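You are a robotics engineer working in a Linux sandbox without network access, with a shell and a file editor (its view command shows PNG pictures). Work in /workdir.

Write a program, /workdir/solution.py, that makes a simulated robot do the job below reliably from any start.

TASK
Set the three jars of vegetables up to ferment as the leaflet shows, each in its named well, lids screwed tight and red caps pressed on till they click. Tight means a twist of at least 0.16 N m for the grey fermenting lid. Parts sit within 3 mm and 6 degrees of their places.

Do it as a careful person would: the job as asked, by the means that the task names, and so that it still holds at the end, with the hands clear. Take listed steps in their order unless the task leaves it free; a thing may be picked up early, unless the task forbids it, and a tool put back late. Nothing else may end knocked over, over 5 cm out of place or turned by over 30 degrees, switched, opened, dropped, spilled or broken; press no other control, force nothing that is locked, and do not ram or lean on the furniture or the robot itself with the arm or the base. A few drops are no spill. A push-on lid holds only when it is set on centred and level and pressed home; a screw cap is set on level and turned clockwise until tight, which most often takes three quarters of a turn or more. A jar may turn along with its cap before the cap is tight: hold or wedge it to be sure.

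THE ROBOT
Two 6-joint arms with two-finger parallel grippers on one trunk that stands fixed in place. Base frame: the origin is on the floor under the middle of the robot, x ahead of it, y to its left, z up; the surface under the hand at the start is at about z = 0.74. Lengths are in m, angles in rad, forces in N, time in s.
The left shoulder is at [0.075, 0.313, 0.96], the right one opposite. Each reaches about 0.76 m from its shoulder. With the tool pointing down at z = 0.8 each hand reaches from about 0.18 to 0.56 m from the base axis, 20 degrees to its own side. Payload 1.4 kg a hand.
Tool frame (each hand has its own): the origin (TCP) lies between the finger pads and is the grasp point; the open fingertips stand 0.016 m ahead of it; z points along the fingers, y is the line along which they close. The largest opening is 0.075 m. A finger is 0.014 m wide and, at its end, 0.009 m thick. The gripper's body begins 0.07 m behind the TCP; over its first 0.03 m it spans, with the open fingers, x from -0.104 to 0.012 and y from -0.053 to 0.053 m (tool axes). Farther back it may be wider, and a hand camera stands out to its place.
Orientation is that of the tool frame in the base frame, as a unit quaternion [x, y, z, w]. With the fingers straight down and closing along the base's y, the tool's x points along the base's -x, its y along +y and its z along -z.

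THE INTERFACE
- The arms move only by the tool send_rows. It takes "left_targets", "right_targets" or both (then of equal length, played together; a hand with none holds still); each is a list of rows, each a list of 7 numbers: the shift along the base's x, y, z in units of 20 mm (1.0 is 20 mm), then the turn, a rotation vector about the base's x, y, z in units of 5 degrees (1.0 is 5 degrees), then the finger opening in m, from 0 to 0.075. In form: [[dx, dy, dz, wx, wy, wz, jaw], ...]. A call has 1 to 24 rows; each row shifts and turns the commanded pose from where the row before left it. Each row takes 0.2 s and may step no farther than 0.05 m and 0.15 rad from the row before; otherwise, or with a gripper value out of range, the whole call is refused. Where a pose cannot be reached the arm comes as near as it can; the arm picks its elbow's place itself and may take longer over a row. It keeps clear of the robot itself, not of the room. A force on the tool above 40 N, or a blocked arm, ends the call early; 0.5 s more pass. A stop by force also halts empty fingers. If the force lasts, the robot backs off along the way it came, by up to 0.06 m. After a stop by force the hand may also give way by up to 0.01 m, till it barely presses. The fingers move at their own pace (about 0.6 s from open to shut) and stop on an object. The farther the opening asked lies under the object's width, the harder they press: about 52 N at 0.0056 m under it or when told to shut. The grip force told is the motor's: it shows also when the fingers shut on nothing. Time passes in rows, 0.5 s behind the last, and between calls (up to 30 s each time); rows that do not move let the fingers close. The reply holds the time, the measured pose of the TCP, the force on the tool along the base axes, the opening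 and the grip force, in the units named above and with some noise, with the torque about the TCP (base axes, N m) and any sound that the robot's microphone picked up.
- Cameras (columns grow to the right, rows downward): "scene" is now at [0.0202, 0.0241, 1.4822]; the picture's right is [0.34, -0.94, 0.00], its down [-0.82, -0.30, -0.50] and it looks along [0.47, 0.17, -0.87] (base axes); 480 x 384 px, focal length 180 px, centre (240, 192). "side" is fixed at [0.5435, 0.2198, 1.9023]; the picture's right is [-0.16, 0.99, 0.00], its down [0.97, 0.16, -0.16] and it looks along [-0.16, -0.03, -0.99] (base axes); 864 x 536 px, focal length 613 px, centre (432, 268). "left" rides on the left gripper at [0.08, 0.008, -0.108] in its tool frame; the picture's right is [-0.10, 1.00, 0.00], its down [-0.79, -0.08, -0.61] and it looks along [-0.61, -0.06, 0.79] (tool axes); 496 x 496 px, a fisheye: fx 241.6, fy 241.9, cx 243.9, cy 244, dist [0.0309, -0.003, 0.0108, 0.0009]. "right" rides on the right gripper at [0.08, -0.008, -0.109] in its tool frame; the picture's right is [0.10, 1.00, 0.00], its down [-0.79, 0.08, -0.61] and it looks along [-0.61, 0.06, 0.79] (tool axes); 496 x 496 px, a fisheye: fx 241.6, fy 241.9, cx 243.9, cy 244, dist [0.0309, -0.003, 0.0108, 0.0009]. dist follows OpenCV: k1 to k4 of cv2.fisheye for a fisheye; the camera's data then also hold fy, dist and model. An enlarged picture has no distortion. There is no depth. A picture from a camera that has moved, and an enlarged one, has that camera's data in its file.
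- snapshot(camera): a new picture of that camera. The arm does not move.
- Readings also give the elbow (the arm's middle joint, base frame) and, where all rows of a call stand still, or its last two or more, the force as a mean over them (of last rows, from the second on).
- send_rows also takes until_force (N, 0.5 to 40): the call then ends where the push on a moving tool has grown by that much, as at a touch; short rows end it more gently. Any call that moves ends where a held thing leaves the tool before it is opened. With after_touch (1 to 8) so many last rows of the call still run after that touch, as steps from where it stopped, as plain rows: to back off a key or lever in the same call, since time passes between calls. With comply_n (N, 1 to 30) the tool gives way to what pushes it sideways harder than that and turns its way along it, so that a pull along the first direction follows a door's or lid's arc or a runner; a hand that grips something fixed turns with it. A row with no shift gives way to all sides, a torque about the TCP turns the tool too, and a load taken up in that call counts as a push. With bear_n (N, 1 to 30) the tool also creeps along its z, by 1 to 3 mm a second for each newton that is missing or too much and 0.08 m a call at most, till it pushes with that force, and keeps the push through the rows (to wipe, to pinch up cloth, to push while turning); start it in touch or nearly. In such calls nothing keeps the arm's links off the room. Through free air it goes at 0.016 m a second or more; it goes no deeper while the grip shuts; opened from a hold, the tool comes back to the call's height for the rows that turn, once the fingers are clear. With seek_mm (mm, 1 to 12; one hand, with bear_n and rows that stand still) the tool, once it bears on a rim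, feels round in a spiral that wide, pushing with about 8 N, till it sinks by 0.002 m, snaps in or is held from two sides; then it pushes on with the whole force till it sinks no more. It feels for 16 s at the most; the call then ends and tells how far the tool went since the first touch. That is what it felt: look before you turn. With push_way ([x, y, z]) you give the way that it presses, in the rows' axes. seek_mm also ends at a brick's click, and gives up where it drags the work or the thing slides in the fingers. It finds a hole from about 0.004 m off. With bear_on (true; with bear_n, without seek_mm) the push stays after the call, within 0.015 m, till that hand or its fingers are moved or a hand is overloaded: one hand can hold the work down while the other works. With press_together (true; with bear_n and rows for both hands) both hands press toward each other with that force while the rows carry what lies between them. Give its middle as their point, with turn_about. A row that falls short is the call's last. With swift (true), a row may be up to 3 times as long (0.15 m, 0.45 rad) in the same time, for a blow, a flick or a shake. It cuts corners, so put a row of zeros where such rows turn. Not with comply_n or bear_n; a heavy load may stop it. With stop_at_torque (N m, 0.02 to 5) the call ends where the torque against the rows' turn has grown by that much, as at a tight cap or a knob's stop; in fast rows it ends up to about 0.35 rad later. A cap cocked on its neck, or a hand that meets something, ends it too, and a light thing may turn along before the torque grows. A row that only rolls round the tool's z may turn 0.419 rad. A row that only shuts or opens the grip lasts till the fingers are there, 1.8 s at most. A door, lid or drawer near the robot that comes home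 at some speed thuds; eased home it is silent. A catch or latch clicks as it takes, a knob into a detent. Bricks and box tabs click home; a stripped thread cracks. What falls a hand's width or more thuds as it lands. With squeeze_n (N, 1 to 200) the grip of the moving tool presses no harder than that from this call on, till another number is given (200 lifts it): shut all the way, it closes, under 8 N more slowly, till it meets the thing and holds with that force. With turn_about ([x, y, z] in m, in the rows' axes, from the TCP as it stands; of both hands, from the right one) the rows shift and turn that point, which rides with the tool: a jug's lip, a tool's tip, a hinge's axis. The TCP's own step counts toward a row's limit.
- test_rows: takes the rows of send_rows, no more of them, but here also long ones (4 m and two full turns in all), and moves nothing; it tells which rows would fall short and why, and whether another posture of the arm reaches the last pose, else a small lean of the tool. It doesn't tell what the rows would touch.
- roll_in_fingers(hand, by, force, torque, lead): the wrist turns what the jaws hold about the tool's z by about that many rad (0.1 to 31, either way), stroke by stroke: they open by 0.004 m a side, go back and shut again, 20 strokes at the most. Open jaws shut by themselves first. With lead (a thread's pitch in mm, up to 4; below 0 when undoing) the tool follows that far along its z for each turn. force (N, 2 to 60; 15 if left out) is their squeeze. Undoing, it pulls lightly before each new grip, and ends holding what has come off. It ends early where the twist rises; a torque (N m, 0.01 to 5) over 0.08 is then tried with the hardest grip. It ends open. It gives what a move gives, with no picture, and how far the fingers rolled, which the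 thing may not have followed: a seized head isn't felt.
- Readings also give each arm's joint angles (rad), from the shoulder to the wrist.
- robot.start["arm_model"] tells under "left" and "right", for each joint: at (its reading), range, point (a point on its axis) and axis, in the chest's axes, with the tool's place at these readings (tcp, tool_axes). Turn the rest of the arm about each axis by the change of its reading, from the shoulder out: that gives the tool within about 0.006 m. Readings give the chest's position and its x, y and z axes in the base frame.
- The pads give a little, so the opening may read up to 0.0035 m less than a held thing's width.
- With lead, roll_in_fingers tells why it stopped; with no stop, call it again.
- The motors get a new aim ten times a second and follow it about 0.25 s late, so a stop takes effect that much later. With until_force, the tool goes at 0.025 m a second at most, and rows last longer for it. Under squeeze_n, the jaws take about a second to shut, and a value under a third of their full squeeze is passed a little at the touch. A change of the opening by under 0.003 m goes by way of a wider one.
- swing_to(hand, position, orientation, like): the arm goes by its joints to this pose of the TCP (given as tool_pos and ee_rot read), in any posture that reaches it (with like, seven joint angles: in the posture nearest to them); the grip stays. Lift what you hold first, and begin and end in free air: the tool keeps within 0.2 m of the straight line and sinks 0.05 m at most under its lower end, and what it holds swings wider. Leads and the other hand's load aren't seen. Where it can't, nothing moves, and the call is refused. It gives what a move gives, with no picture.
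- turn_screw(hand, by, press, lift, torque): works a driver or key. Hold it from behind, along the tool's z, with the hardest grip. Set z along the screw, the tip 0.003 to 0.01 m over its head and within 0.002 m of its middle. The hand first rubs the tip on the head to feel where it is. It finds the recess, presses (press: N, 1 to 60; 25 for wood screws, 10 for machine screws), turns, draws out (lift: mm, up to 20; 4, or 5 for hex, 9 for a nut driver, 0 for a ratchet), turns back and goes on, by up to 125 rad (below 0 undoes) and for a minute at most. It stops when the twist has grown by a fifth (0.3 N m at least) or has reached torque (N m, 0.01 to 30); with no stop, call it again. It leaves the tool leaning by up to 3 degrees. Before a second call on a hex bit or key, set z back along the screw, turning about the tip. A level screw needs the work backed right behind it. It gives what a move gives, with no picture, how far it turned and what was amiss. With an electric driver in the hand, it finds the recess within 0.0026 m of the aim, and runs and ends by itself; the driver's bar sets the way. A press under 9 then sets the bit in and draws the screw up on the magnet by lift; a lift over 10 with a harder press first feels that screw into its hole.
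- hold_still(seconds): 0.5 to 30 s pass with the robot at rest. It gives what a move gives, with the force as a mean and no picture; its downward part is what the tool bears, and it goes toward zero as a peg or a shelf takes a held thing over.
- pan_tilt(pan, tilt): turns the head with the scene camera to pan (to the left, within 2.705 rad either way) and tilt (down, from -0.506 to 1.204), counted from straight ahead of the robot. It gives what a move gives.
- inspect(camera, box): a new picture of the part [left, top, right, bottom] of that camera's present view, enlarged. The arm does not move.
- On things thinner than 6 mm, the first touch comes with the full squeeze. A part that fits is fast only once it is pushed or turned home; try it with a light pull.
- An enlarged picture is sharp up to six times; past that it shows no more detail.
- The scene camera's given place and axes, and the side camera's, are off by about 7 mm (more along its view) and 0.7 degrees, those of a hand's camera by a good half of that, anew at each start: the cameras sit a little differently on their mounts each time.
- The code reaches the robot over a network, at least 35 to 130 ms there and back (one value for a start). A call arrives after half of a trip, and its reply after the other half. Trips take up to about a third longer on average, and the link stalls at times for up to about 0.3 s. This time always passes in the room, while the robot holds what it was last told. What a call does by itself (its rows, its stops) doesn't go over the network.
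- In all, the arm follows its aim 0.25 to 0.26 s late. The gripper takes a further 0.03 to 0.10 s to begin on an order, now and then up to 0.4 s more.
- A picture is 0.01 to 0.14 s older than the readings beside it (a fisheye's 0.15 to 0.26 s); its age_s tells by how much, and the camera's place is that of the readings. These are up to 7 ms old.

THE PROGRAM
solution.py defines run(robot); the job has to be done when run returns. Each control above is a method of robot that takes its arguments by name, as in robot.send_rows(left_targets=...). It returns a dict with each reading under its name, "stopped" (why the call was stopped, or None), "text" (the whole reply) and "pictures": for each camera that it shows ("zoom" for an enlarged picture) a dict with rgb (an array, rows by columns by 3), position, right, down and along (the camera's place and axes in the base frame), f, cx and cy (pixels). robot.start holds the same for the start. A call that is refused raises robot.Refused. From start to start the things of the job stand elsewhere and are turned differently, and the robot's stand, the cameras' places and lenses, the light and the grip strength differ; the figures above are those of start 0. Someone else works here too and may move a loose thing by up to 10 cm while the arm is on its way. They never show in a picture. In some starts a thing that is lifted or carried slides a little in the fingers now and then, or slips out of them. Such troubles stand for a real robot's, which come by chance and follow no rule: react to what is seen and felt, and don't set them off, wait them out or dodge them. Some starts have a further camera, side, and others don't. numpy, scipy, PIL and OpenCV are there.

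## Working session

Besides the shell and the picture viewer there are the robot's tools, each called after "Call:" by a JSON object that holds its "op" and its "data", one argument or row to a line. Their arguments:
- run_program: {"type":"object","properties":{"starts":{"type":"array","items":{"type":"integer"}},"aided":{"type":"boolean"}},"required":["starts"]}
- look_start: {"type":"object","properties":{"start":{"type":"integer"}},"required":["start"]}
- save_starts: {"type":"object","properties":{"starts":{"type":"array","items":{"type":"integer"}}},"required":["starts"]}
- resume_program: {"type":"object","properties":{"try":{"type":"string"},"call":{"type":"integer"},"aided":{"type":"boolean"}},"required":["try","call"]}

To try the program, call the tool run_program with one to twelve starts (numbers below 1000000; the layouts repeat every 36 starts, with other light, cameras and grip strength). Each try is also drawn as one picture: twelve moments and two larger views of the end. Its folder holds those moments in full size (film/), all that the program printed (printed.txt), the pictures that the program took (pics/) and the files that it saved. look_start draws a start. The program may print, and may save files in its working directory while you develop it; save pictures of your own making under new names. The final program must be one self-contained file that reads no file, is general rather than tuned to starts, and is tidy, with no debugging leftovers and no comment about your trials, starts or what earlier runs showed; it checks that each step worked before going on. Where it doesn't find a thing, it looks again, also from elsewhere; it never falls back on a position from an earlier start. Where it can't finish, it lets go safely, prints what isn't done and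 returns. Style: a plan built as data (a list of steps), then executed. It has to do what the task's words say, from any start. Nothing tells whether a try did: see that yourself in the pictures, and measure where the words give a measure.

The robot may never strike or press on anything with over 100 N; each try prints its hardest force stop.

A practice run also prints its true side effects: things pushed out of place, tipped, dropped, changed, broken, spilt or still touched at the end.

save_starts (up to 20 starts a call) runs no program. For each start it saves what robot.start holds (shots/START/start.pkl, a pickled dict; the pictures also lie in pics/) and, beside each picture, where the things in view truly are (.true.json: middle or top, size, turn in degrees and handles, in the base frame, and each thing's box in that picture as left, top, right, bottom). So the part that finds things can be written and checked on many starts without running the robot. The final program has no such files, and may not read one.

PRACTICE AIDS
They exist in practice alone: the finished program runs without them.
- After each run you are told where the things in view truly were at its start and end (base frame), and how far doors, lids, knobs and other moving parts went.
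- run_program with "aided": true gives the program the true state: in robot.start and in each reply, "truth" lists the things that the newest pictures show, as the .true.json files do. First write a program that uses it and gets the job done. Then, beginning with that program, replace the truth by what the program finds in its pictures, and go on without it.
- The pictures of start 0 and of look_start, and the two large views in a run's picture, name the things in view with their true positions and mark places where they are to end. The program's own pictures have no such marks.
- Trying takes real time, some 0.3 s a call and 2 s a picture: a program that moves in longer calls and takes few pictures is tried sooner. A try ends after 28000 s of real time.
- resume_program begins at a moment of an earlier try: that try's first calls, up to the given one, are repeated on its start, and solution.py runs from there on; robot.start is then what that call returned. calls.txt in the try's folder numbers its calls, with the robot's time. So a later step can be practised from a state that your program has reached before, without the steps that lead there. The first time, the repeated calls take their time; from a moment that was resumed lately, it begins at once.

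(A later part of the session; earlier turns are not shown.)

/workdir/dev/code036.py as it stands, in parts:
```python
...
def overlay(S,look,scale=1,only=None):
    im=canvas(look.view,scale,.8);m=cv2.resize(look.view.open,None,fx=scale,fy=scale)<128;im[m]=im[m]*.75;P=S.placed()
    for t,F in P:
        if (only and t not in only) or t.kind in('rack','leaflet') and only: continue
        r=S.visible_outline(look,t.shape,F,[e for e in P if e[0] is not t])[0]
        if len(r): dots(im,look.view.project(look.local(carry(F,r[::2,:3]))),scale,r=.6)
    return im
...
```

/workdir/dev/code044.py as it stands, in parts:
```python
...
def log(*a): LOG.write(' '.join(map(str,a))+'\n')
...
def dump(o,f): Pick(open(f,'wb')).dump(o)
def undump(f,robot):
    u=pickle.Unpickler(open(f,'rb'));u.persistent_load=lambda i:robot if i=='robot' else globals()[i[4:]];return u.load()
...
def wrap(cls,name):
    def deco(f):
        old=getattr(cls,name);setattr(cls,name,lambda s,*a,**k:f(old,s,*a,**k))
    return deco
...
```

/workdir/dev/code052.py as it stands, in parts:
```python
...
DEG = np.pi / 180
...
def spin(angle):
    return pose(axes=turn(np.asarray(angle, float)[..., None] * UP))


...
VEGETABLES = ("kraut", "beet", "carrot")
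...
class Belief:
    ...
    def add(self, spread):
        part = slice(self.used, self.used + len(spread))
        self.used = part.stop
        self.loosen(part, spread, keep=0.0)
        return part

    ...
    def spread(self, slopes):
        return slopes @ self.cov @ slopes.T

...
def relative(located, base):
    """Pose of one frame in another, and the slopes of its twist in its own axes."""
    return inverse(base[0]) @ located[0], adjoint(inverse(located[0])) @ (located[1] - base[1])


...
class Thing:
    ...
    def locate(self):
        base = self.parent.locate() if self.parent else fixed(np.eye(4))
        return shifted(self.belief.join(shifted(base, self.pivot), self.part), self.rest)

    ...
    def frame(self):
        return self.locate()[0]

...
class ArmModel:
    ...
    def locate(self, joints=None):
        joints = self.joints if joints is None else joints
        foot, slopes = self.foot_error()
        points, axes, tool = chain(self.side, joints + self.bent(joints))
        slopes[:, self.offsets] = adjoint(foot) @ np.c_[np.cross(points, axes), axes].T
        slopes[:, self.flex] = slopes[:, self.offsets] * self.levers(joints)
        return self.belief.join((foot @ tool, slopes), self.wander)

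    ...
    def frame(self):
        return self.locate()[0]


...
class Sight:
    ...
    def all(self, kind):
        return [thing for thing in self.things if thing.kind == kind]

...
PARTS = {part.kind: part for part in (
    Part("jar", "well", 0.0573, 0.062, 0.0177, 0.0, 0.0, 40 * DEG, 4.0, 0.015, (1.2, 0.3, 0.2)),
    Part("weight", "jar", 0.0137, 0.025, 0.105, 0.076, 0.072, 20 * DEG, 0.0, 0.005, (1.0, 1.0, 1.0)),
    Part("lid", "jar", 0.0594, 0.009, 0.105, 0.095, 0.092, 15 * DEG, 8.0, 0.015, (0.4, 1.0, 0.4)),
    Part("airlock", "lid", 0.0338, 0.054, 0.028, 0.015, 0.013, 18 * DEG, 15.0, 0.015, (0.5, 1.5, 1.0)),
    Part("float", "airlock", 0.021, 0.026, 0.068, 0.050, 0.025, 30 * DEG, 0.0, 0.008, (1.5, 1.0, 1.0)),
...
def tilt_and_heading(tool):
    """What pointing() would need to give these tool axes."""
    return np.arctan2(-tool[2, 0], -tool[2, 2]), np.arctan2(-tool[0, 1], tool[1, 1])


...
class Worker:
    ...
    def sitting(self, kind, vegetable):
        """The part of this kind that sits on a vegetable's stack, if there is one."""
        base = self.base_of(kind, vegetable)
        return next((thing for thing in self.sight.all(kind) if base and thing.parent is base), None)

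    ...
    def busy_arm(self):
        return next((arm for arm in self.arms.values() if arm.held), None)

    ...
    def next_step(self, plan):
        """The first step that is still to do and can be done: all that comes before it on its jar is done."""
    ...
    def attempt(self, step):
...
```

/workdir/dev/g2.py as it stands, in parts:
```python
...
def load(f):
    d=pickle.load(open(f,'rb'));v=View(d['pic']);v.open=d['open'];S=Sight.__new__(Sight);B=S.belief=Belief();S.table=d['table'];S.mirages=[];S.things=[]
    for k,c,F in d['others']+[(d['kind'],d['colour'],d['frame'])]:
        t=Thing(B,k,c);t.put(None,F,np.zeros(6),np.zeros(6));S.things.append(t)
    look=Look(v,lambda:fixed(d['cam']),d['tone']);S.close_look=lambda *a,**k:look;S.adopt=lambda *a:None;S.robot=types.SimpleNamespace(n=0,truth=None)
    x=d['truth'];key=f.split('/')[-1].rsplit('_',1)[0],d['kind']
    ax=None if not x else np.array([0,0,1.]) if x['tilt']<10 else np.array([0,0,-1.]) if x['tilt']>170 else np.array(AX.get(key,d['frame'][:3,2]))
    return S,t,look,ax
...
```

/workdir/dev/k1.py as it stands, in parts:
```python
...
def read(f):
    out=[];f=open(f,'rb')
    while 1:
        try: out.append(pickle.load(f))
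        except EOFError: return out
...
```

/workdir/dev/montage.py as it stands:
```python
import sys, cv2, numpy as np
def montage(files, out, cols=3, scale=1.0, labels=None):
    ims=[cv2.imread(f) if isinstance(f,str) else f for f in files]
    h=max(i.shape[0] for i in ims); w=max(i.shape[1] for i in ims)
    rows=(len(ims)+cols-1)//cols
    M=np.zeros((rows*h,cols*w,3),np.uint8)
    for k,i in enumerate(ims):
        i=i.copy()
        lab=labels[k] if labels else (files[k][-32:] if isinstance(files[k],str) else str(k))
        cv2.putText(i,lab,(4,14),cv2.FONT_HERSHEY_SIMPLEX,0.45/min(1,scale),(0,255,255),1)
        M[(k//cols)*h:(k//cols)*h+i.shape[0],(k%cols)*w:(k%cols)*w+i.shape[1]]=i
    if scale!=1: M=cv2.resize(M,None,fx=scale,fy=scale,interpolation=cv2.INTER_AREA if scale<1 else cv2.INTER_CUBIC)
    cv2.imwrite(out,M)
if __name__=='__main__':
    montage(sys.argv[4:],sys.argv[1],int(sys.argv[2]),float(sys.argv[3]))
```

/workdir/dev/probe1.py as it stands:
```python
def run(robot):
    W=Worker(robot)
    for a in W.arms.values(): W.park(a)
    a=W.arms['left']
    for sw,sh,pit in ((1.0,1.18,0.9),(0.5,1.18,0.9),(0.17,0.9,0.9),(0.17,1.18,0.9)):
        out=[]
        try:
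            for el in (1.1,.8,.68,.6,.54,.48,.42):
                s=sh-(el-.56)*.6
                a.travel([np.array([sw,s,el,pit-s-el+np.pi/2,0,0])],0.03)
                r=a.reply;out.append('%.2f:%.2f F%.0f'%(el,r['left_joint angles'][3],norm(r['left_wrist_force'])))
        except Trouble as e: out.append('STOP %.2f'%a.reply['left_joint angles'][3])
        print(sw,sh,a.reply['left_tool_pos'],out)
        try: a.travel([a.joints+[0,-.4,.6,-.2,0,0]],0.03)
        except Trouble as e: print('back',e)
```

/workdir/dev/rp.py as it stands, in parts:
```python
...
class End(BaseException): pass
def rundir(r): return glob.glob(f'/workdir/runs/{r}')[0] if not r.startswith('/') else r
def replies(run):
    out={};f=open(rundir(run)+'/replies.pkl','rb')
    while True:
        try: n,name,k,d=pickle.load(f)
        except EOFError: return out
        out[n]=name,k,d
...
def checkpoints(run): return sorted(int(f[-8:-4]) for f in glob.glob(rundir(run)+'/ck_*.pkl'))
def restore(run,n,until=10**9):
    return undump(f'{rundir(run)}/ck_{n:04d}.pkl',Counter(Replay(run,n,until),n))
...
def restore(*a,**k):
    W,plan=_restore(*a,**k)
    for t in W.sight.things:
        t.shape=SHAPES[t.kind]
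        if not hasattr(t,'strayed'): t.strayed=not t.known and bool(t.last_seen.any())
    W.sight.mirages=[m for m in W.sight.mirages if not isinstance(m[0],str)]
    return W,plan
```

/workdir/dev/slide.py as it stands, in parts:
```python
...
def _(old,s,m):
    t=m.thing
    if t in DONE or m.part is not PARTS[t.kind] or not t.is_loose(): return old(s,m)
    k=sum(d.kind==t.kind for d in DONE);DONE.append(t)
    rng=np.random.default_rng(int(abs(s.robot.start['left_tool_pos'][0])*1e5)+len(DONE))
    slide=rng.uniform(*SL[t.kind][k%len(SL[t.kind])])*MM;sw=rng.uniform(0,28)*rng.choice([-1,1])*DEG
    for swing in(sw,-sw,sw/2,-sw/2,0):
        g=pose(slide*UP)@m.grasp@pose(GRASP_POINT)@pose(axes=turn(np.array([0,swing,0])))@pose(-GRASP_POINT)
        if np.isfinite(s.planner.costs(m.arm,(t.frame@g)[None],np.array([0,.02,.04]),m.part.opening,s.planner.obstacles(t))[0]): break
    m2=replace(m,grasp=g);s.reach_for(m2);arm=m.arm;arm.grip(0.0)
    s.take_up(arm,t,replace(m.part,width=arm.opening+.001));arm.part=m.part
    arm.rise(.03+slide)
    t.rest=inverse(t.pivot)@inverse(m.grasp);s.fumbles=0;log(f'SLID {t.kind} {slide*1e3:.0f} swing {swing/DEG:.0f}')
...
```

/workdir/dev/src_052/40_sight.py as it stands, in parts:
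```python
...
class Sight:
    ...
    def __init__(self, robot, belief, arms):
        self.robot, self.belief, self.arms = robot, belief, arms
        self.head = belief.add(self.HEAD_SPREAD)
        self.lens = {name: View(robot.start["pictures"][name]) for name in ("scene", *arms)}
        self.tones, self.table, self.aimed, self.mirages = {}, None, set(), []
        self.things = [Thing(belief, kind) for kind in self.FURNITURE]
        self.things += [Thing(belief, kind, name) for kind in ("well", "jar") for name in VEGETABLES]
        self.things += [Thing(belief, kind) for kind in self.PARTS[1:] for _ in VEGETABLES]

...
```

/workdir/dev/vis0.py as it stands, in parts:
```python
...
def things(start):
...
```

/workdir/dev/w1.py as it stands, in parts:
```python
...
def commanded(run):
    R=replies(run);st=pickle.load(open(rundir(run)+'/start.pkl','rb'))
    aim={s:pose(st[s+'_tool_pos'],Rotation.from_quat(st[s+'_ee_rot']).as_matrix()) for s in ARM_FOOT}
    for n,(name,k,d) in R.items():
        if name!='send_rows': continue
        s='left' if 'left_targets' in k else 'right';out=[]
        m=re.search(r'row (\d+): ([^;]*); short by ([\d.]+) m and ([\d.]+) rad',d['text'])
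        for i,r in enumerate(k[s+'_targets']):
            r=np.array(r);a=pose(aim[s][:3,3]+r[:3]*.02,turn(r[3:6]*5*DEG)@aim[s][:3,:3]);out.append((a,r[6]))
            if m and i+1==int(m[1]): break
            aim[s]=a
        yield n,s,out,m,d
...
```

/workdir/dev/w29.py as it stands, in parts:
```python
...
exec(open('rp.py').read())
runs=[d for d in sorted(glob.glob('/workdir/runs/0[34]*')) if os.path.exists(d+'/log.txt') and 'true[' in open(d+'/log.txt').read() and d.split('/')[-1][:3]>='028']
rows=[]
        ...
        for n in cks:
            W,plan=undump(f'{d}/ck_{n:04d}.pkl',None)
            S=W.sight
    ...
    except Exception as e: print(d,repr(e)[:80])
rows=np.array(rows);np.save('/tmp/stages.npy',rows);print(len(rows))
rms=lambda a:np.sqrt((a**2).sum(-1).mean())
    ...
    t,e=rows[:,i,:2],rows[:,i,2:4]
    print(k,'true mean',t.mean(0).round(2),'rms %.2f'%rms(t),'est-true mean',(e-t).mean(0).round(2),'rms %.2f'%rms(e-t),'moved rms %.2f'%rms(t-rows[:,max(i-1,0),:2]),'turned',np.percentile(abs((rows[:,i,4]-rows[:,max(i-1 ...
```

```bash
cd /workdir/dev && cat > w30.py <<'E'
# true offsets of weights and floats from their bases by stage, and the estimate's error (aided runs)
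import sys
exec(open('rp.py').read())
pat=sys.argv[1] if len(sys.argv)>1 else '0[34]*'
runs=[d for d in sorted(glob.glob('/workdir/runs/'+pat)) if os.path.exists(d+'/log.txt') and 'true[' in open(d+'/log.txt').read()]
out={}
for d in runs:
    R=replies(d); cks=checkpoints(d)
    def truth_after(n,t):
        for m in range(n,max(n-25,0),-1):
            r=R[m][2]
            if r.get('truth') and r.get('pictures'):
                c=[x for x in r['truth'] if x['name'].split()[-1]==t.kind and norm(np.array(x['centre'])-t.middle)<.012]
                if c: return np.array(c[0]['centre'])
    stage=set()
    for n in cks:
        try: W,plan=undump(f'{d}/ck_{n:04d}.pkl',None)
        except Exception: continue
        for v in VEGETABLES:
            k=[k for k in PARTS if W.sitting(k,v) and W.sitting(k,v).home]
            if k and (v,k[-1]) not in stage:
                stage.add((v,k[-1]))
                for kind in ('weight','float'):
                    if kind in k:
                        t=W.sitting(kind,v);a,b=truth_after(n,t),truth_after(n,t.parent)
                        if a is not None and b is not None:
                            arm=min(W.arms.values(),key=lambda x:norm(x.frame[:3,3]-t.middle))
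                            out[d,v,kind,k[-1]]=np.r_[(a-b)[:2]*1e3,(t.middle-t.parent.middle)[:2]*1e3,tilt_and_heading(arm.frame),arm.side=='left']
rms=lambda a:np.sqrt((a**2).sum(-1).mean())
def rot(v,a): return np.c_[v[:,0]*np.cos(a)+v[:,1]*np.sin(a),-v[:,0]*np.sin(a)+v[:,1]*np.cos(a)]
for kind,sts in (('weight',('weight','lid','airlock')),('float',('float','cap'))):
    for st in sts:
        keys=[k for k in out if k[2:]==(kind,st)]
        if not keys: continue
        a=np.array([out[k] for k in keys]);t,e=a[:,:2],a[:,2:4]
        print(kind,'after',st,len(a),'true mean',t.mean(0).round(2),'rms %.2f'%rms(t),'| est-true mean',(e-t).mean(0).round(2),'rms %.2f'%rms(e-t))
        if st==kind:
            for side in (1,0):
                m=a[:,6]==side
                if m.sum():
                    h=rot(t[m],a[m,5]);g=rot((e-t)[m],a[m,5]);print('   side',side,m.sum(),'in hand axes: true mean',h.mean(0).round(2),'sd',h.std(0).round(2),'est-true',g.mean(0).round(2),'sd',g.std(0).round(2),'tilt',np.percentile(a[m,4]/DEG,[10,50,90]).round(),'heading',np.percentile(a[m,5]/DEG,[10,50,90]).round())
        else:
            b=np.array([out[k][:2]-out[(*k[:3],kind)][:2] for k in keys if (*k[:3],kind) in out]);print('   moved since',b.mean(0).round(2),'rms %.2f'%rms(b))
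a=np.load('/tmp/stages.npy');print('jar offset percentiles',np.percentile(norm(a[:,-1,:2],axis=1),[10,25,50,75,90,97]).round(2))
E
python w30.py; grep -n "def peer" -A32 src/40_sight.py; grep -n "def glance" -A16 src/40_sight.py;  grep -n "def observe" -A16 src/40_sight.py
```

```text
weight after weight 96 true mean [-0.54  0.39] rms 1.23 | est-true mean [ 0.28 -0.12] rms 0.75
   side 1 96 in hand axes: true mean [-0.67  0.2 ] sd [0.65 0.77] est-true [ 0.3  -0.01] sd [0.56 0.41] tilt [14. 15. 21.] heading [-37. -22.  -0.]
weight after lid 95 true mean [-0.28  0.57] rms 1.27 | est-true mean [ 0.1  -0.32] rms 1.06
   moved since [0.25 0.19] rms 1.05
weight after airlock 85 true mean [-0.34  0.49] rms 1.22 | est-true mean [ 0.14 -0.21] rms 1.03
   moved since [0.2  0.11] rms 1.08
float after float 87 true mean [0.16 0.  ] rms 1.25 | est-true mean [-0.31  0.04] rms 0.73
   side 1 66 in hand axes: true mean [0.23 0.01] sd [1.01 0.68] est-true [-0.4   0.07] sd [0.43 0.43] tilt [13. 25. 31.] heading [-28. -14.   5.]
   side 0 21 in hand axes: true mean [-0.04  0.02] sd [0.97 0.85] est-true [-0.41 -0.14] sd [0.44 0.4 ] tilt [13. 26. 41.] heading [37. 50. 56.]
float after cap 87 true mean [ 0.14 -0.06] rms 1.32 | est-true mean [-0.08  0.09] rms 0.70
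   moved since [-0.02 -0.06] rms 0.77
jar offset percentiles [0.93 1.24 1.81 2.2  2.33 2.68]
527:    def peer(self, side, things, context=(), margin=0.01):
528-        """Measures these things in an enlarged picture of a hand's camera."""
529-        return self.observe(self.close_look(side, things, margin), [*context, *things])
530-
531-    def follow_slide(self, look, thing):
532-        """Sees whether a held part has slid or swung between the pads; if so, that is taken in."""
533-        arm, shape, others = thing.parent, thing.shape, [entry for entry in self.placed() if entry[0] is not thing]
534-        before, pinch, plain = thing.frame, arm.frame @ pose(GRASP_POINT), copy.copy(thing)
535-        plain.shape = replace(shape, dye=(), lathes=tuple(lathe for lathe in shape.lathes if lathe.solid or not shape.dye))
536-
537-        def fitted(frame, spread):
538-            """How well the part's plain outline and then its whole one fit near this pose, and where."""
539-            play, merit = adjoint(inverse(frame) @ pinch) * spread, 0.0
540-            for model in (plain, thing):
541-                fit = self.fit(look, model, frame, play @ play.T, others)
542-                frame, merit = frame @ nudge(fit.twist), merit + fit.share / 2
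543-                if model is plain and shape.dye and len(fit.points):
544-                    merit += 0.5 * look.contrast(thing.colour, carry(frame, fit.points))
545-            return merit - 0.2 * lean(inverse(before) @ frame) - 3 * norm(carry(inverse(frame), pinch[:3, 3])[:2]), frame
546-
547-        frames, pinched = [before], grid(span(0.012, 0.002), np.arange(-0.004, shape.height + 0.008, 0.002))
548-        for axes in turn(span(72 * DEG, 6 * DEG)[:, None] * pinch[:3, 1]) @ before[:3, :3]:
549-            places = pinch[:3, 3] - pinched @ [np.cross(pinch[:3, 1], axes[:, 2]), axes[:, 2]]
550-            frames += [frame for _, frame in self.scan(look, plain, places, pose(axes=axes))[:1]]
551-        finds = sorted((fitted(frame, self.SLIDE_SPREAD) for frame in frames), key=lambda find: -find[0])
552-        merit, frame = max((fitted(frame, self.SLIDE_SPREAD) for _, frame in finds[:4]), key=lambda find: find[0])
553-        if merit > max(fitted(before, self.SLIDE_SPREAD / 4)[0] + 0.13, 0.4):
554-            thing.put(arm, inverse(arm.frame) @ frame, self.SLIDE_SPREAD / 2, thing.play, GRASP_POINT)
555-
556-    def rests_otherwise(self, side, thing):
557-        """Whether a close picture shows that a part stands or lies in another way; if so, that is taken in."""
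558-        shape, others = thing.shape, [entry for entry in self.placed() if entry[0] is not thing]
559-        look = self.close_look(side, [thing], 0.01 + 0.3 * shape.height * (lean(thing.frame) > 1))
500:    def glance(self, side):
501-        """Measures all that a hand's whole picture shows; gives the picture and the verdicts."""
502-        look = self.hand_look(side)
503-        eye = look.locate()[0][:3, 3]
504-        near = [thing for thing, frame in self.placed()
505-                if thing.kind not in ("rack", "leaflet") and norm(frame[:3, 3] - eye) < 0.5]
506-        plainness = {"stand": 0, "well": 2, "jar": 2, "airlock": 3}
507-        return look, self.observe(look, sorted(near, key=lambda thing: (plainness.get(thing.kind, 1), norm(thing.middle - eye))))
508-
509-    def comb(self, side, middle):
510-        """Looks for all that is missing in a hand's enlarged pictures of the table round a point."""
511-        whole = self.glance(side)[0]
512-        camera = self.arms[side].locate_camera()[0]
513-        for corners in sorted(self.cells(4, 10, 0.2), key=lambda corners: norm(corners.mean(0) - middle))[:4]:
514-            if any(self.missing(kind) for kind in self.PARTS):
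515-                look = self.hand_look(side, self.box_round(side, carry(inverse(camera), corners), 120))
516-                self.search([look], self.PARTS, corners.mean(0), fallen=True)
266:    def observe(self, look, things):
267-        """Measures these things in one picture; tells of each whether it is there."""
268-        self.register(look, self.placed())
269-        verdicts = {}
270-        for thing in things:
271-            if thing.is_known():
272-                verdicts[thing] = self.measure(look, thing, self.placed())
273-        return verdicts
274-
275-    # ---- finding things anew
276-
277-    def scan(self, look, thing, places, stance):
278-        """The best of these places for a thing in one stance: a list of (score, pose)."""
279-        shape, camera = thing.shape, look.locate()[0]
280-        places = places[look.view.shows(look.local(places + (stance @ [0, 0, shape.height / 2, 1])[:3]))]
281-        colour = np.ones(len(places))
282-        if shape.dye:
```

```bash
cd /workdir && awk '/^STEP weight for the kraut/,/^STEP weight for the carrot/' runs/042_start403/log.txt | cut -c1-230 | head -70; awk '/^STEP float for the kraut/,/^STEP float for the carrot/' runs/042_start404/log.txt | cut -c1-230 | head -70; grep -h "^STEP" runs/042_start404/log.txt | head -30
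```

```text
STEP look round  try 0 call 0 cpu 1 wall 1
STEP jar for the kraut  try 0 call 13 cpu 10 wall 27
STEP jar for the kraut  try 1 call 30 cpu 21 wall 77
STEP jar for the beet  try 0 call 64 cpu 30 wall 150
STEP jar for the carrot  try 0 call 93 cpu 41 wall 222
STEP weight for the beet  try 0 call 122 cpu 52 wall 285
STEP lid for the beet  try 0 call 145 cpu 57 wall 330
STEP lid for the beet  try 1 call 161 cpu 67 wall 367
STEP airlock for the beet  try 0 call 202 cpu 70 wall 467
STEP float for the beet  try 0 call 227 cpu 76 wall 520
STEP cap for the beet  try 0 call 250 cpu 82 wall 565
```

```bash
cd /workdir && awk '/^STEP weight for the beet/,/^STEP lid/' runs/042_start403/log.txt | cut -c1-200 | tail -19; awk '/^STEP float for the beet/,/^STEP cap/' runs/042_start404/log.txt | cut -c1-200 | tail -19; cd dev; python - <<'E'
exec(open('rp.py').read())
R=replies('042_start403')
for n in range(136,146):
    name,k,d=R[n]; print(n,name,list(d.get('pictures',{})),[(x['centre'],x['tilt']) for x in d.get('truth',[]) if x['name'].split()[-1] in('weight',) and x['centre'][2]>.8 or 'beet' in x['name']])
E
```

```text
  look 140 jar:0.83[-0.9 0.7 0.6] wei:0.74[-0.8 0.5 0.0]  jar-true[-8.4 -2.4 0.8] lean 0.2/0 wei*-true[-6.8 -3.6 -1.1] lean 24.6/27
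  drv 142 l n31 at[403.1 119.1 895.5] miss[0.2 1.5 -1.3] F[2.9 -1.7 -0.3] Tz 0.01 w 11.7  
  look 143 jar:0.86[-0.8 -0.1 0.8] wei:0.92[-0.2 0.3 -0.2]  jar-true[-8.4 -2.4 0.9] lean 0.1/0 wei*-true[-6.9 -4.4 -0.6] lean 0.7/2
  drv 144 l n1 at[401.1 119.0 896.4] miss[-1.7 1.2 -1.2] F[2.2 -0.9 -0.7] Tz 0.02 w 11.7  
  drv 145 l n1 at[401.0 118.0 895.8] miss[-1.8 0.2 -1.9] F[-1.2 0.4 -1.7] Tz -0.01 w 11.7  
  drv 146 l n1 at[403.6 118.1 897.9] miss[0.8 0.6 0.4] F[-1.5 0.9 -1.7] Tz 0.05 w 11.7  
  drv 147 l n3 at[405.0 115.9 887.5] miss[0.9 -1.3 0.8] F[-1.6 0.0 0.3] Tz 0.05 w 11.7 p0  foot 849.1 true 419 116 866 149 3
  drv 148 l n11 at[404.0 117.7 865.4] miss[0.8 -0.1 0.9] F[0.4 -0.5 0.1] Tz 0.01 w 11.7 p0  foot 827.3 true 418 117 844 149 2
  look 149 jar:0.84[-0.4 1.1 -1.1] wei:0.79[-0.5 0.4 0.1]  jar-true[-8.4 -2.4 0.8] lean 0.1/0 wei*-true[-6.5 -4.4 -1.0] lean 0.5/2
  drv 150 l n1 at[404.1 117.6 865.9] miss[0.6 -0.3 1.5] F[-0.2 0.2 0.1] Tz 0.03 w 11.7  
  drv 151 l n1 at[404.1 117.7 865.9] miss[0.7 -0.4 1.4] F[1.4 -1.1 0.9] Tz 0.04 w 11.7  
  drv 152 l n1 at[404.1 117.6 865.7] miss[0.7 -0.4 1.2] F[0.0 0.1 0.2] Tz 0.04 w 11.7  
  drv 153 l n1 at[404.1 117.6 865.8] miss[0.7 -0.5 1.4] F[1.9 -1.8 -0.3] Tz 0.05 w 11.7  
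  drv 154 l n1 at[403.8 117.2 865.0] miss[0.4 -0.9 0.6] F[1.1 -1.9 0.1] Tz 0.04 w 11.7  
  drv 155 l n1 at[403.9 117.0 865.8] miss[0.5 -1.2 1.4] F[2.7 -0.9 -1.2] Tz 0.02 w 11.7  
  grip 156 (0.0187,) -> 18.7 f 0.1 moved[-1.0 1.5 -1.4]
  drv 157 l n10 at[405.1 117.8 915.3] miss[2.3 -0.7 1.2] F[0.2 -0.7 -1.9] Tz 0.02 w 18.7  
  look 158 jar:0.89[-0.5 0.4 0.4] wei:0.75[0.5 -0.8 -1.3]  jar-true[-8.6 -3.3 0.9] lean 0.1/0 wei-true[-7.4 -3.8 -0.8] lean 0.3/0
STEP lid for the beet  try 0 call 158 cpu 54 wall 326
  grip 234 (0.0,) -> 19.4 f 50.6 moved[0.0 0.0 -0.1]
  grip 235 (0.0,) -> 19.4 f 50.8 moved[0.0 0.0 0.0]
  drv 236 l n6 at[329.1 -39.6 809.3] miss[-1.5 1.3 -1.0] F[0.1 -0.9 -1.5] Tz 0.00 w 19.4  
SLID float 2 swing -5
  drv 237 l n5 at[329.2 -39.9 834.2] miss[0.0 -0.4 -0.1] F[-0.4 -0.8 -2.1] Tz 0.02 w 19.4  
  drv 238 l n21 at[302.3 156.8 985.5] miss[0.3 -1.1 0.9] F[1.0 -1.8 1.4] Tz 0.06 w 19.4  
  look 239 sta:0.70 flo:0.99 lid:0.77 lid:0.83 jar:0.63 jar:0.49 wel:0.83 wel:0.92 wel:0.89 air:0.66 
  look 240 air:0.83[-0.4 0.2 0.2] flo:0.96[-1.0 0.8 1.4]  air-true[-9.4 -2.6 -0.0] lean 0.2/0 flo*-true[-10.1 -1.3 1.1] lean 0.4/4
  drv 241 l n5 at[302.2 156.3 965.0] miss[-0.4 -0.3 1.3] F[1.4 -1.5 -0.4] Tz 0.00 w 19.4  
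  look 242 air:0.82[-0.3 -0.3 -0.0] flo:0.99[-0.4 0.3 0.5]  air-true[-9.4 -2.6 -0.0] lean 0.2/0 flo*-true[-9.9 -1.6 1.1] lean 0.3/4
  drv 243 l n4 at[305.2 155.1 951.7] miss[1.2 -0.5 -0.9] F[-1.2 0.2 -0.9] Tz -0.01 w 19.4 p0  foot 915.1 true 315 157 929 -45 7
  drv 244 l n10 at[303.4 156.1 943.4] miss[1.0 -0.4 -0.4] F[2.0 -1.5 1.3] Tz 0.01 w 19.4 p0  foot 906.8 true 314 157 920 -45 4
  look 245 air:0.86[-0.1 0.1 0.5] flo:0.96[-0.2 0.3 0.3]  air-true[-9.4 -2.6 0.0] lean 0.2/0 flo*-true[-10.5 -1.0 1.4] lean 0.4/4
  drv 246 l n1 at[302.9 157.6 943.7] miss[0.6 1.0 -0.3] F[-0.8 0.6 -1.3] Tz -0.00 w 19.4  
  drv 247 l n1 at[302.1 156.1 943.8] miss[-0.2 -0.5 -0.2] F[1.6 -0.4 0.6] Tz 0.04 w 19.4  
  grip 248 (0.029,) -> 28.7 f 0.0 moved[-0.1 -0.2 0.1]
  drv 249 l n9 at[302.0 156.1 992.7] miss[0.1 0.3 -1.2] F[-1.0 2.3 -1.4] Tz -0.01 w 28.7  
  look 250 air:0.89[-0.4 0.2 -0.6] flo:0.94[1.4 -0.9 1.5]  air-true[-9.4 -2.6 0.0] lean 0.1/0 flo-true[-9.9 -1.6 0.9] lean 0.2/0
STEP cap for the beet  try 0 call 250 cpu 82 wall 565
136 send_rows [] [([0.499, 0.34, 0.811], 0), ([0.419, 0.116, 0.802], 0)]
137 send_rows [] [([0.415, 0.12, 0.923], 27), ([0.419, 0.116, 0.802], 0)]
138 send_rows [] [([0.416, 0.119, 0.894], 27), ([0.419, 0.116, 0.802], 0)]
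139 snapshot ['left'] [([0.416, 0.119, 0.894], 27), ([0.419, 0.116, 0.802], 0)]
140 inspect ['zoom'] [([0.416, 0.119, 0.893], 27), ([0.419, 0.116, 0.802], 0)]
141 send_rows [] [([0.416, 0.12, 0.875], 7), ([0.419, 0.116, 0.802], 0)]
142 send_rows [] [([0.418, 0.12, 0.872], 2), ([0.419, 0.116, 0.802], 0)]
143 inspect ['zoom'] [([0.418, 0.12, 0.872], 2), ([0.419, 0.116, 0.802], 0)]
144 send_rows [] [([0.416, 0.12, 0.874], 2), ([0.419, 0.116, 0.802], 0)]
145 send_rows [] [([0.415, 0.119, 0.874], 2), ([0.419, 0.116, 0.802], 0)]
```

```bash
cd /workdir/dev && cat > w31.py <<'E'
# replay the release of weights and floats in aided runs
import sys
exec(open('rp.py').read())
LOG=open(os.devnull,'w')
d=rundir(sys.argv[1]); rec=[]
def tr(robot,t):
    c=[x for x in robot.last.get('truth') or [] if x['name'].split()[-1]==t.kind and norm(np.array(x['centre'])-t.middle)<.02]
    return (np.array(c[0]['centre']),c[0]['tilt']) if c else (np.full(3,np.nan),np.nan)
cur={}
@wrap(Worker,'leave_on')
def _(old,s,thing,base,h):
    arm=thing.parent
    if thing.kind in('weight','float') and isinstance(arm,Arm):
        cur.clear();cur.update(kind=thing.kind,head=tilt_and_heading(arm.frame),est=thing.middle-base.middle,foot=thing.frame[:3,3]-base.middle,true=tr(s.robot,thing)[0]-tr(s.robot,base)[0],tilt=tr(s.robot,thing)[1],n=s.robot.n,base=base,thing=thing,tool=arm.frame,arm=arm)
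    return old(s,thing,base,h)
@wrap(Arm,'grip')
def _(old,s,j):
    old(s,j)
    if cur and 'moved' not in cur: cur['moved']=(s.frame-cur['tool'])[:3,3];cur['dropped']=tr(s.robot,cur['thing'])[0]-tr(s.robot,cur['base'])[0]
@wrap(Worker,'check_seat')
def _(old,s,arm,thing,base,strict):
    try: old(s,arm,thing,base,strict)
    finally:
        if cur:
            rec.append({k:v for k,v in cur.items() if k not in('base','thing','arm')}|dict(after=tr(s.robot,thing)[0]-tr(s.robot,base)[0],est_after=thing.middle-base.middle,run=sys.argv[1]));cur.clear()
for n in checkpoints(d):
    W,plan=restore(d,n);step=W.next_step(plan)
    if step and step.kind in('weight','float') and not W.trouble:
        try: W.attempt(step)
        except End: pass
pickle.dump(rec,open(f'/tmp/rel_{sys.argv[1]}.pkl','wb'));print(sys.argv[1],len(rec))
E
for d in $(grep -l "END.*true" ../runs/03[3-6]*/log.txt ../runs/038*/log.txt); do b=$(basename $(dirname $d)); echo $b; done > /tmp/list.txt; wc -l /tmp/list.txt; cat /tmp/list.txt | tr '\n' ' '; b=$(head -1 /tmp/list.txt); time CODE=code${b:0:3}.py timeout 200 python w31.py $b
```

```text
16 /tmp/list.txt
033_start22 033_start45 033_start48 033_start51 033_start55 033_start58 033_start61 033_start9 036_start117 036_start130 036_start22 036_start45 036_start58 036_start81 036_start9 036_start94 033_start22 5
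real	0m25.632s
user	0m25.328s
sys	0m0.448s
```

```bash
cd /workdir/dev && tail -n +2 /tmp/list.txt | xargs -P2 -I{} sh -c 'b={}; CODE=code$(echo $b | cut -c1-3).py timeout 200 python w31.py $b' 2>&1 | tr '\n' ' '; cat > w32.py <<'E'
import glob,pickle,numpy as np,sys
rec=[r for f in glob.glob('/tmp/rel_'+(sys.argv[1] if len(sys.argv)>1 else '')+'*.pkl') for r in pickle.load(open(f,'rb'))]
for kind in('weight','float'):
    rs=[r for r in rec if r['kind']==kind and np.isfinite(r['true']).all() and np.isfinite(r['after']).all() and np.linalg.norm(r['after'][:2])<.004]
    a=np.array([r['head'][1] for r in rs])
    def g(k):
        v=np.array([r[k] for r in rs])*1e3
        return np.c_[v[:,0]*np.cos(a)+v[:,1]*np.sin(a),-v[:,0]*np.sin(a)+v[:,1]*np.cos(a)]
    def st(n,v): print('  %-28s mean'%n,v.mean(0).round(2),'sd',v.std(0).round(2))
    print(kind,len(rs),'tilt',np.percentile([r['tilt'] for r in rs],[50,90]),'height',np.percentile([r['true'][2]*1e3 for r in rs],[10,50,90]))
    st('est before',g('est'));st('est foot-middle',g('foot')-g('est'));st('true before',g('true'));st('est-true before',g('est')-g('true'));st('tool moved',g('moved'))
    st('dropped-true before',g('dropped')-g('true'));st('after-dropped',g('after')-g('dropped'));st('true after',g('after'));st('est after - true',g('est_after')-g('after'));st('est after-est before',g('est_after')-g('est'))
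    for ax in(0,1):
        X=np.c_[g('est')[:,ax],(g('foot')-g('est'))[:,ax],g('moved')[:,ax],np.ones(len(rs))];c=np.linalg.lstsq(X,g('after')[:,ax],rcond=None)[0];print('   after ~ est,foot,moved,1',c.round(2),'res %.2f'%(g('after')[:,ax]-X@c).std())
E
python w32.py
```

```text
033_start48 6 float for the beet: the float is not where it was float for the beet: the float does not rest as it seemed to 033_start45 5 033_start51 5 033_start55 6 033_start58 5 033_start61 6 033_start9 5 036_start117 6 float for the carrot: the float is not where it was 036_start130 6 036_start22 6 036_start58 5 036_start45 6 036_start81 6 036_start9 5 036_start94 6 weight 46 tilt [0. 1.] height [39. 39. 40.]
  est before                   mean [-0.05  0.07] sd [0.49 0.4 ]
  est foot-middle              mean [-0.04 -0.01] sd [0.07 0.04]
  true before                  mean [-0.77 -0.02] sd [0.73 0.76]
  est-true before              mean [0.73 0.09] sd [0.67 0.7 ]
  tool moved                   mean [ 0.31 -0.07] sd [0.83 0.52]
  dropped-true before          mean [-0.02  0.12] sd [0.69 0.84]
  after-dropped                mean [0. 0.] sd [0. 0.]
  true after                   mean [-0.79  0.11] sd [0.63 0.77]
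  est after - true             mean [0.35 0.03] sd [0.48 0.42]
  est after-est before         mean [-0.4   0.07] sd [0.66 0.59]
   after ~ est,foot,moved,1 [ 0.39 -0.95  0.21 -0.88] res 0.57
   after ~ est,foot,moved,1 [0.84 1.41 0.48 0.09] res 0.68
float 39 tilt [1. 1.] height [33. 35. 37.]
  est before                   mean [0.17 0.09] sd [0.39 0.34]
  est foot-middle              mean [-0.05 -0.02] sd [0.07 0.05]
  true before                  mean [0.17 0.07] sd [0.85 0.84]
  est-true before              mean [0.01 0.02] sd [0.76 0.84]
  tool moved                   mean [0.13 0.01] sd [0.7  0.53]
  dropped-true before          mean [ 0.05 -0.02] sd [0.53 0.32]
  after-dropped                mean [0. 0.] sd [0. 0.]
  true after                   mean [0.22 0.04] sd [1.   0.84]
  est after - true             mean [-0.42  0.01] sd [0.49 0.38]
  est after-est before         mean [-0.38 -0.03] sd [0.76 0.71]
   after ~ est,foot,moved,1 [0.88 4.73 0.34 0.25] res 0.85
   after ~ est,foot,moved,1 [0.44 2.31 0.18 0.06] res 0.81
```

```bash
cd /workdir/dev && cat > w33.py <<'E'
# est-true of the held part against its base, call by call
import sys
exec(open('rp.py').read())
LOG=open(os.devnull,'w')
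d=rundir(sys.argv[1]); rec=[]
def tr(robot,t):
    c=[x for x in robot.last.get('truth') or [] if x['name'].split()[-1]==t.kind and norm(np.array(x['centre'])-t.middle)<.02]
    return np.array(c[0]['centre']) if c else np.full(3,np.nan)
def note(what):
    arm=W.busy_arm()
    if arm and arm.held.kind in('weight','float') and W.last_base and norm((arm.held.middle-W.last_base.middle)[:2])<.01:
        t,b=arm.held,W.last_base;h=spin(-tilt_and_heading(arm.frame)[1])[:3,:3]
        sd=np.sqrt(np.diag(W.sight.belief.spread(relative(t.locate(),b.locate())[1][:3])))
        rec.append(dict(run=sys.argv[1],step=n,kind=t.kind,what=what,n=W.robot.n,est=h@(t.middle-b.middle)*1e3,true=h@(tr(W.robot,t)-tr(W.robot,b))*1e3,sd=sd*1e3,joints=arm.joints.copy()))
@wrap(Sight,'peer')
def _(old,s,*a,**k):
    note('pre');r=old(s,*a,**k);note('peer');return r
@wrap(Arm,'drive')
def _(old,s,*a,**k):
    r=old(s,*a,**k);note('drive');return r
for n in checkpoints(d):
    W,plan=restore(d,n);step=W.next_step(plan)
    if step and step.kind in('weight','float') and not W.trouble:
        try: W.attempt(step)
        except End: pass
pickle.dump(rec,open(f'/tmp/seq_{sys.argv[1]}.pkl','wb'))
E
cat /tmp/list.txt | xargs -P2 -I{} sh -c 'b={}; CODE=code$(echo $b | cut -c1-3).py timeout 200 python w33.py $b' >/dev/null 2>&1; cat > w34.py <<'E'
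import glob,pickle,numpy as np,itertools
np.set_printoptions(precision=2,suppress=True,linewidth=170)
rec=[r for f in sorted(glob.glob('/tmp/seq_*.pkl')) for r in pickle.load(open(f,'rb'))]
for kind in('weight','float'):
    seqs=[list(g) for k,g in itertools.groupby([r for r in rec if r['kind']==kind and np.isfinite(r['true']).all()],lambda r:(r['run'],r['step']))]
    def st(n,rs): v=np.array([r['est']-r['true'] for r in rs]);print('  %-22s'%n,len(v),'mean',v.mean(0),'sd',v.std(0),'filter sd',np.mean([r['sd'] for r in rs],0))
    print(kind)
    P=[[i for i,r in enumerate(s) if r['what']=='peer'] for s in seqs]
    ok=[(s,p) for s,p in zip(seqs,P) if len(p)>=3]
    st('first peer',[s[p[0]] for s,p in ok]);st('peer at mouth',[s[p[-2]] for s,p in ok]);st('before last peer',[s[p[-1]-1] for s,p in ok]);st('last peer',[s[p[-1]] for s,p in ok]);st('end',[s[-1] for s,p in ok])
    for s,p in ok[:4]:
        for r in s[p[-1]-1:]: print('     ',r['n'],r['what'],r['est'],r['true'],np.degrees(r['joints']-s[p[-1]]['joints']))
        print()
E
python w34.py
```

```text
weight
  first peer             47 mean [ 0.73  0.25 -0.95] sd [0.46 0.45 0.53] filter sd [0.46 0.31 0.54]
  peer at mouth          47 mean [ 0.75  0.06 -1.33] sd [0.56 0.48 0.47] filter sd [0.4  0.26 0.5 ]
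  before last peer       47 mean [ 0.8   0.15 -1.08] sd [0.63 0.91 0.61] filter sd [0.8  0.74 0.84]
  last peer              47 mean [ 0.78  0.1  -1.36] sd [0.56 0.48 0.41] filter sd [0.36 0.22 0.43]
  end                    47 mean [ 0.72  0.05 -1.19] sd [0.67 0.73 0.57] filter sd [0.4  0.27 0.46]
      169 pre [-0.31  0.51 37.32] [-1.4   0.19 38.  ] [ 0.05  0.07 -0.09  0.11 -0.04  0.05]
      170 peer [-0.24  0.02 36.8 ] [-1.4   0.19 38.  ] [0. 0. 0. 0. 0. 0.]
      171 drive [-0.47  0.44 38.38] [-1.4   0.19 39.  ] [ 0.04 -0.3   0.05  0.11  0.04  0.06]

      190 pre [ 1.95 -0.61 38.51] [ 0.54  1.31 40.  ] [ 0.    0.1  -0.18  0.17  0.01 -0.04]
      191 peer [ 2.01  0.62 38.14] [ 0.53  1.31 40.  ] [0. 0. 0. 0. 0. 0.]
      192 drive [ 1.18  0.11 38.38] [ 0.53  1.31 40.  ] [-0.09 -0.1   0.06  0.14  0.02 -0.02]
      193 drive [ 0.84  0.4  38.68] [-0.39  0.92 40.  ] [-0.03 -0.2   0.11  0.19  0.02 -0.08]
      194 drive [-0.35  0.01 37.77] [-1.31  0.53 39.  ] [-0.09 -0.25  0.39  0.07 -0.01 -0.03]

      213 pre [-0.04  0.38 38.15] [-1.   -0.09 40.  ] [-0.02  0.   -0.09  0.2  -0.   -0.1 ]
      214 peer [ 0.5   0.15 37.81] [-1.   -0.09 40.  ] [0. 0. 0. 0. 0. 0.]

      199 pre [ 0.95  0.7  39.47] [ 0.2  -0.98 40.  ] [-0.01  0.02 -0.03  0.08  0.1  -0.05]
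      200 peer [ 0.69 -1.01 39.19] [ 0.2  -0.98 40.  ] [0. 0. 0. 0. 0. 0.]
      201 drive [ 0.93  0.09 37.78] [ 1.18 -0.78 40.  ] [ 0.12  0.22 -0.01 -0.13  0.08 -0.05]
      202 drive [ 1.57 -0.24 38.83] [ 1.18 -0.78 40.  ] [ 0.12  0.05  0.03 -0.25 -0.01 -0.05]
      203 drive [ 1.67 -0.22 38.93] [ 1.18 -0.78 40.  ] [ 0.12  0.06 -0.01 -0.22 -0.01 -0.04]
      204 drive [ 1.55 -0.14 38.93] [ 1.18 -0.78 40.  ] [ 0.13  0.03  0.03 -0.23 -0.01 -0.03]
      205 drive [-0.46  0.22 37.4 ] [-0.98 -0.2  39.  ] [ 0.14  0.05  0.33 -0.19  0.07 -0.03]

float
  first peer             39 mean [0.41 0.06 0.03] sd [0.58 0.41 0.45] filter sd [0.53 0.48 0.55]
  peer at mouth          39 mean [0.31 0.03 0.03] sd [0.67 0.47 0.56] filter sd [0.44 0.39 0.5 ]
  before last peer       39 mean [ 0.37 -0.03  0.4 ] sd [0.68 1.26 0.61] filter sd [0.74 0.71 0.76]
  last peer              39 mean [ 0.24 -0.03  0.16] sd [0.69 0.44 0.54] filter sd [0.39 0.35 0.45]
  end                    39 mean [ 0.01  0.02 -0.24] sd [0.76 0.84 0.64] filter sd [0.43 0.4  0.48]
      589 pre [ 0.45 -0.07 32.27] [ 0.19  1.4  32.  ] [ 0.05  0.06 -0.13  0.11 -0.01  0.05]
      590 peer [ 0.03  0.91 31.28] [ 0.19  1.4  32.  ] [0. 0. 0. 0. 0. 0.]

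      610 pre [ 0.84  0.4  35.56] [-0.39  0.92 35.  ] [ 0.09  0.05 -0.08  0.08 -0.11 -0.01]
      611 peer [ 0.36  0.87 34.68] [-0.39  0.92 35.  ] [0. 0. 0. 0. 0. 0.]
      612 drive [ 0.2  -1.3  35.22] [-0.52 -1.31 35.  ] [-0.32 -0.12  0.    0.06 -0.11  0.06]
      613 drive [ 0.36 -0.65 35.52] [-0.53 -1.31 36.  ] [-0.26 -0.08 -0.11  0.14  0.03 -0.08]
      614 drive [ 0.36 -0.65 35.52] [-0.53 -1.31 36.  ] [-0.26 -0.08 -0.11  0.14  0.03 -0.08]
      615 drive [ 0.36 -0.65 35.52] [-0.53 -1.31 36.  ] [-0.26 -0.08 -0.11  0.14  0.03 -0.08]
      616 drive [ 0.27 -0.69 35.52] [-0.53 -1.31 36.  ] [-0.27 -0.1  -0.09  0.15  0.03 -0.09]
      617 drive [ 0.08  0.31 35.13] [-0.53 -1.31 36.  ] [-0.07 -0.13  0.03  0.05 -0.04 -0.02]

      624 pre [-0.34  2.15 33.14] [-0.2   0.98 33.  ] [ 0.04  0.12 -0.3   0.35  0.   -0.01]
      625 peer [-0.2   1.93 33.3 ] [ 0.78  1.18 33.  ] [0. 0. 0. 0. 0. 0.]
      626 drive [-0.62  0.61 31.96] [-0.2   0.98 32.  ] [-0.2   0.11  0.12 -0.05  0.09 -0.23]
      627 drive [ 0.4   0.31 33.77] [ 0.78  1.18 33.  ] [-0.26 -0.05 -0.01 -0.12  0.12 -0.14]

      679 pre [ 0.82  0.16 32.65] [ 1.2  -2.75 32.  ] [-0.    0.1  -0.14  0.08  0.09 -0.11]
      680 peer [ 0.68 -1.61 32.62] [ 1.2  -2.75 32.  ] [0. 0. 0. 0. 0. 0.]
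      681 drive [-2.01  1.53 31.87] [-1.31  0.53 31.  ] [ 0.34 -0.65  1.19 -0.48  0.14 -0.12]
      682 drive [-0.83  0.3  32.37] [-0.4   0.92 32.  ] [ 0.22 -0.38  0.65 -0.24  0.03 -0.01]
      683 drive [ 0.52  0.31 34.09] [ 0.92  0.4  34.  ] [ 0.2  -0.42  0.37 -0.26  0.13 -0.13]
```

```bash
cd /workdir/dev && cat > w35.py <<'E'
import glob,re,numpy as np,collections
G=collections.defaultdict(list)
for f in glob.glob('/workdir/runs/04[0-4]*/log.txt'):
    prev='';step=''
    for l in open(f):
        if l.startswith('STEP'): step=l.split()[1]
        m=re.match(r'  grip \d+ \(([\d.]+),\).*moved\[(.*)\]',l)
        if m:
            p=prev.split();kind=p[0]+(' '+('n1' if p[3]=='n1' else 'long') if p[0]=='drv' else '')
            G[step,'open' if float(m[1]) else 'shut',kind].append(np.array(m[2].split(),float))
        if l.startswith('  ') and not l.startswith('   '): prev=l
for k in sorted(G):
    v=np.array(G[k]);r=np.linalg.norm(v[:,:2],axis=1)
    if len(v)>8 and k[0] in('weight','float'): print(k,len(v),'mean',v.mean(0).round(2),'sd',v.std(0).round(2),'radial pct',np.percentile(r,[25,50,75,90]).round(2))
E
python w35.py; python - <<'E'
exec(open('rp.py').read())
R=replies('042_start403')
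for n in range(147,159):
    name,k,d=R[n]; t=k.get('left_targets'); print(n,name,d.get('clock'),d.get('left_tool_pos'),d.get('left_joint angles'),t and (len(t),(np.sum(t,0)[:3]*20).round(2),(np.sum(t,0)[3:6]*5).round(2),t[-1][6]))
E
```

```text
('float', 'open', 'drv long') 13 mean [ 0.4  -0.03 -0.4 ] sd [0.84 0.61 0.7 ] radial pct [0.71 0.95 1.26 1.75]
('float', 'open', 'drv n1') 111 mean [ 0.04 -0.    0.  ] sd [0.58 0.61 0.63] radial pct [0.22 0.45 0.81 1.3 ]
('float', 'open', 'look') 44 mean [-0.01 -0.11 -0.26] sd [0.54 0.43 0.44] radial pct [0.31 0.44 0.73 1.  ]
('float', 'shut', 'drv long') 16 mean [ 0.18 -0.33  0.11] sd [0.6  0.85 0.67] radial pct [0.35 0.67 1.15 1.9 ]
('float', 'shut', 'drv n1') 125 mean [ 0.3  -0.02 -0.02] sd [0.74 0.58 0.68] radial pct [0.22 0.51 1.04 1.52]
('float', 'shut', 'look') 30 mean [ 0.09 -0.23 -0.15] sd [0.68 0.7  0.48] radial pct [0.45 0.73 1.16 1.42]
('weight', 'open', 'drv n1') 108 mean [ 0.09 -0.11  0.26] sd [0.68 0.6  0.6 ] radial pct [0.32 0.67 1.03 1.3 ]
('weight', 'open', 'look') 44 mean [ 0.17 -0.2  -0.38] sd [0.69 0.89 0.67] radial pct [0.42 0.77 1.42 1.86]
('weight', 'shut', 'drv n1') 119 mean [0.22 0.02 0.03] sd [0.64 0.49 0.35] radial pct [0.22 0.51 0.96 1.31]
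('weight', 'shut', 'look') 35 mean [ 0.07 -0.06 -0.28] sd [0.68 0.49 0.5 ] radial pct [0.31 0.61 0.89 1.29]
147 send_rows 245.0 [0.4112, 0.1045, 0.9088] [0.51, 0.061, 0.0, 2.224, 0.061, 1.576, -0.002] (4, array([  0.73,  -1.72, -13.45]), array([ 0.93,  1.73, -0.29]), 0.0)
148 send_rows 248.0 [0.41, 0.1065, 0.8873] [0.503, 0.091, 0.0, 2.307, -0.079, 1.566, 0.0] (12, array([ -1.1 ,   0.04, -21.65]), array([-2.14, -0.82,  0.48]), 0.0)
149 inspect None None None None
150 send_rows 249.7 [0.4101, 0.1074, 0.8868] [0.497, 0.091, 0.0, 2.313, -0.086, 1.557, -0.002] (2, array([-0.25,  3.27, -2.21]), array([ 0.99,  0.01, -0.58]), 0.0)
151 send_rows 250.6 [0.4101, 0.1075, 0.8868] [0.497, 0.091, 0.0, 2.314, -0.087, 1.557, -0.003] (2, array([-0.24, -0.56, -0.06]), array([-0.26, -0.12, -0.21]), 0.0)
152 send_rows 251.6 [0.4101, 0.1075, 0.8866] [0.496, 0.091, 0.0, 2.314, -0.087, 1.553, -0.003] (2, array([-0.03,  0.12, -0.28]), array([ 0.06,  0.01, -0.1 ]), 0.0)
153 send_rows 252.6 [0.4101, 0.1075, 0.8868] [0.497, 0.089, 0.0, 2.316, -0.091, 1.553, -0.007] (2, array([0.57, 0.38, 1.9 ]), array([-0.26, -0.26,  0.04]), 0.0)
154 send_rows 253.6 [0.4098, 0.1071, 0.886] [0.497, 0.091, 0.0, 2.318, -0.093, 1.552, -0.007] (2, array([-0.69, -0.29, -2.02]), array([ 0.17,  0.14, -0.2 ]), 0.0)
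155 send_rows 254.7 [0.4098, 0.1069, 0.8869] [0.497, 0.087, 0.0, 2.318, -0.094, 1.552, -0.01] (2, array([0.78, 0.33, 3.36]), array([-0.36, -0.53,  0.02]), 0.0)
156 send_rows 255.7 [0.4088, 0.1084, 0.8855] [0.494, 0.086, 0.0, 2.328, -0.101, 1.55, -0.01] (1, array([0., 0., 0.]), array([0., 0., 0.]), 0.0187)
157 send_rows 258.5 [0.4114, 0.1084, 0.9368] [0.492, -0.012, 0.0, 2.206, 0.11, 1.548, -0.016] (11, array([-0.91,  1.71, 49.99]), array([ 0.09, -0.01, -0.08]), 0.0187)
158 inspect None None None None
```

```bash
cd /workdir/dev && cat > w36.py <<'E'
import sys
exec(open('rp.py').read())
LOG=open(os.devnull,'w')
tiles=[]
@wrap(Sight,'observe')
def _(old,s,look,things):
    v=old(s,look,things)
    if len(things)==2 and things[1].kind==sys.argv[1] and norm((things[1].middle-things[0].middle)[:2])<.01:
        ims.append(cv2.resize(overlay(s,look,2,things),(700,700),interpolation=cv2.INTER_AREA))
    return v
for r in sys.argv[2:]:
    d=rundir(r)
    for n in checkpoints(d):
        W,plan=restore(d,n);step=W.next_step(plan)
        if step and step.kind==sys.argv[1] and not W.trouble and step.vegetable=='carrot':
            ims=[]
            try: W.attempt(step)
            except End: pass
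            tiles.append(np.hstack(ims[-2:]));break
cv2.imwrite('m.png',np.vstack(tiles))
E
CODE=code036.py python w36.py weight 036_start117 036_start22
```

```text
(no output)
```

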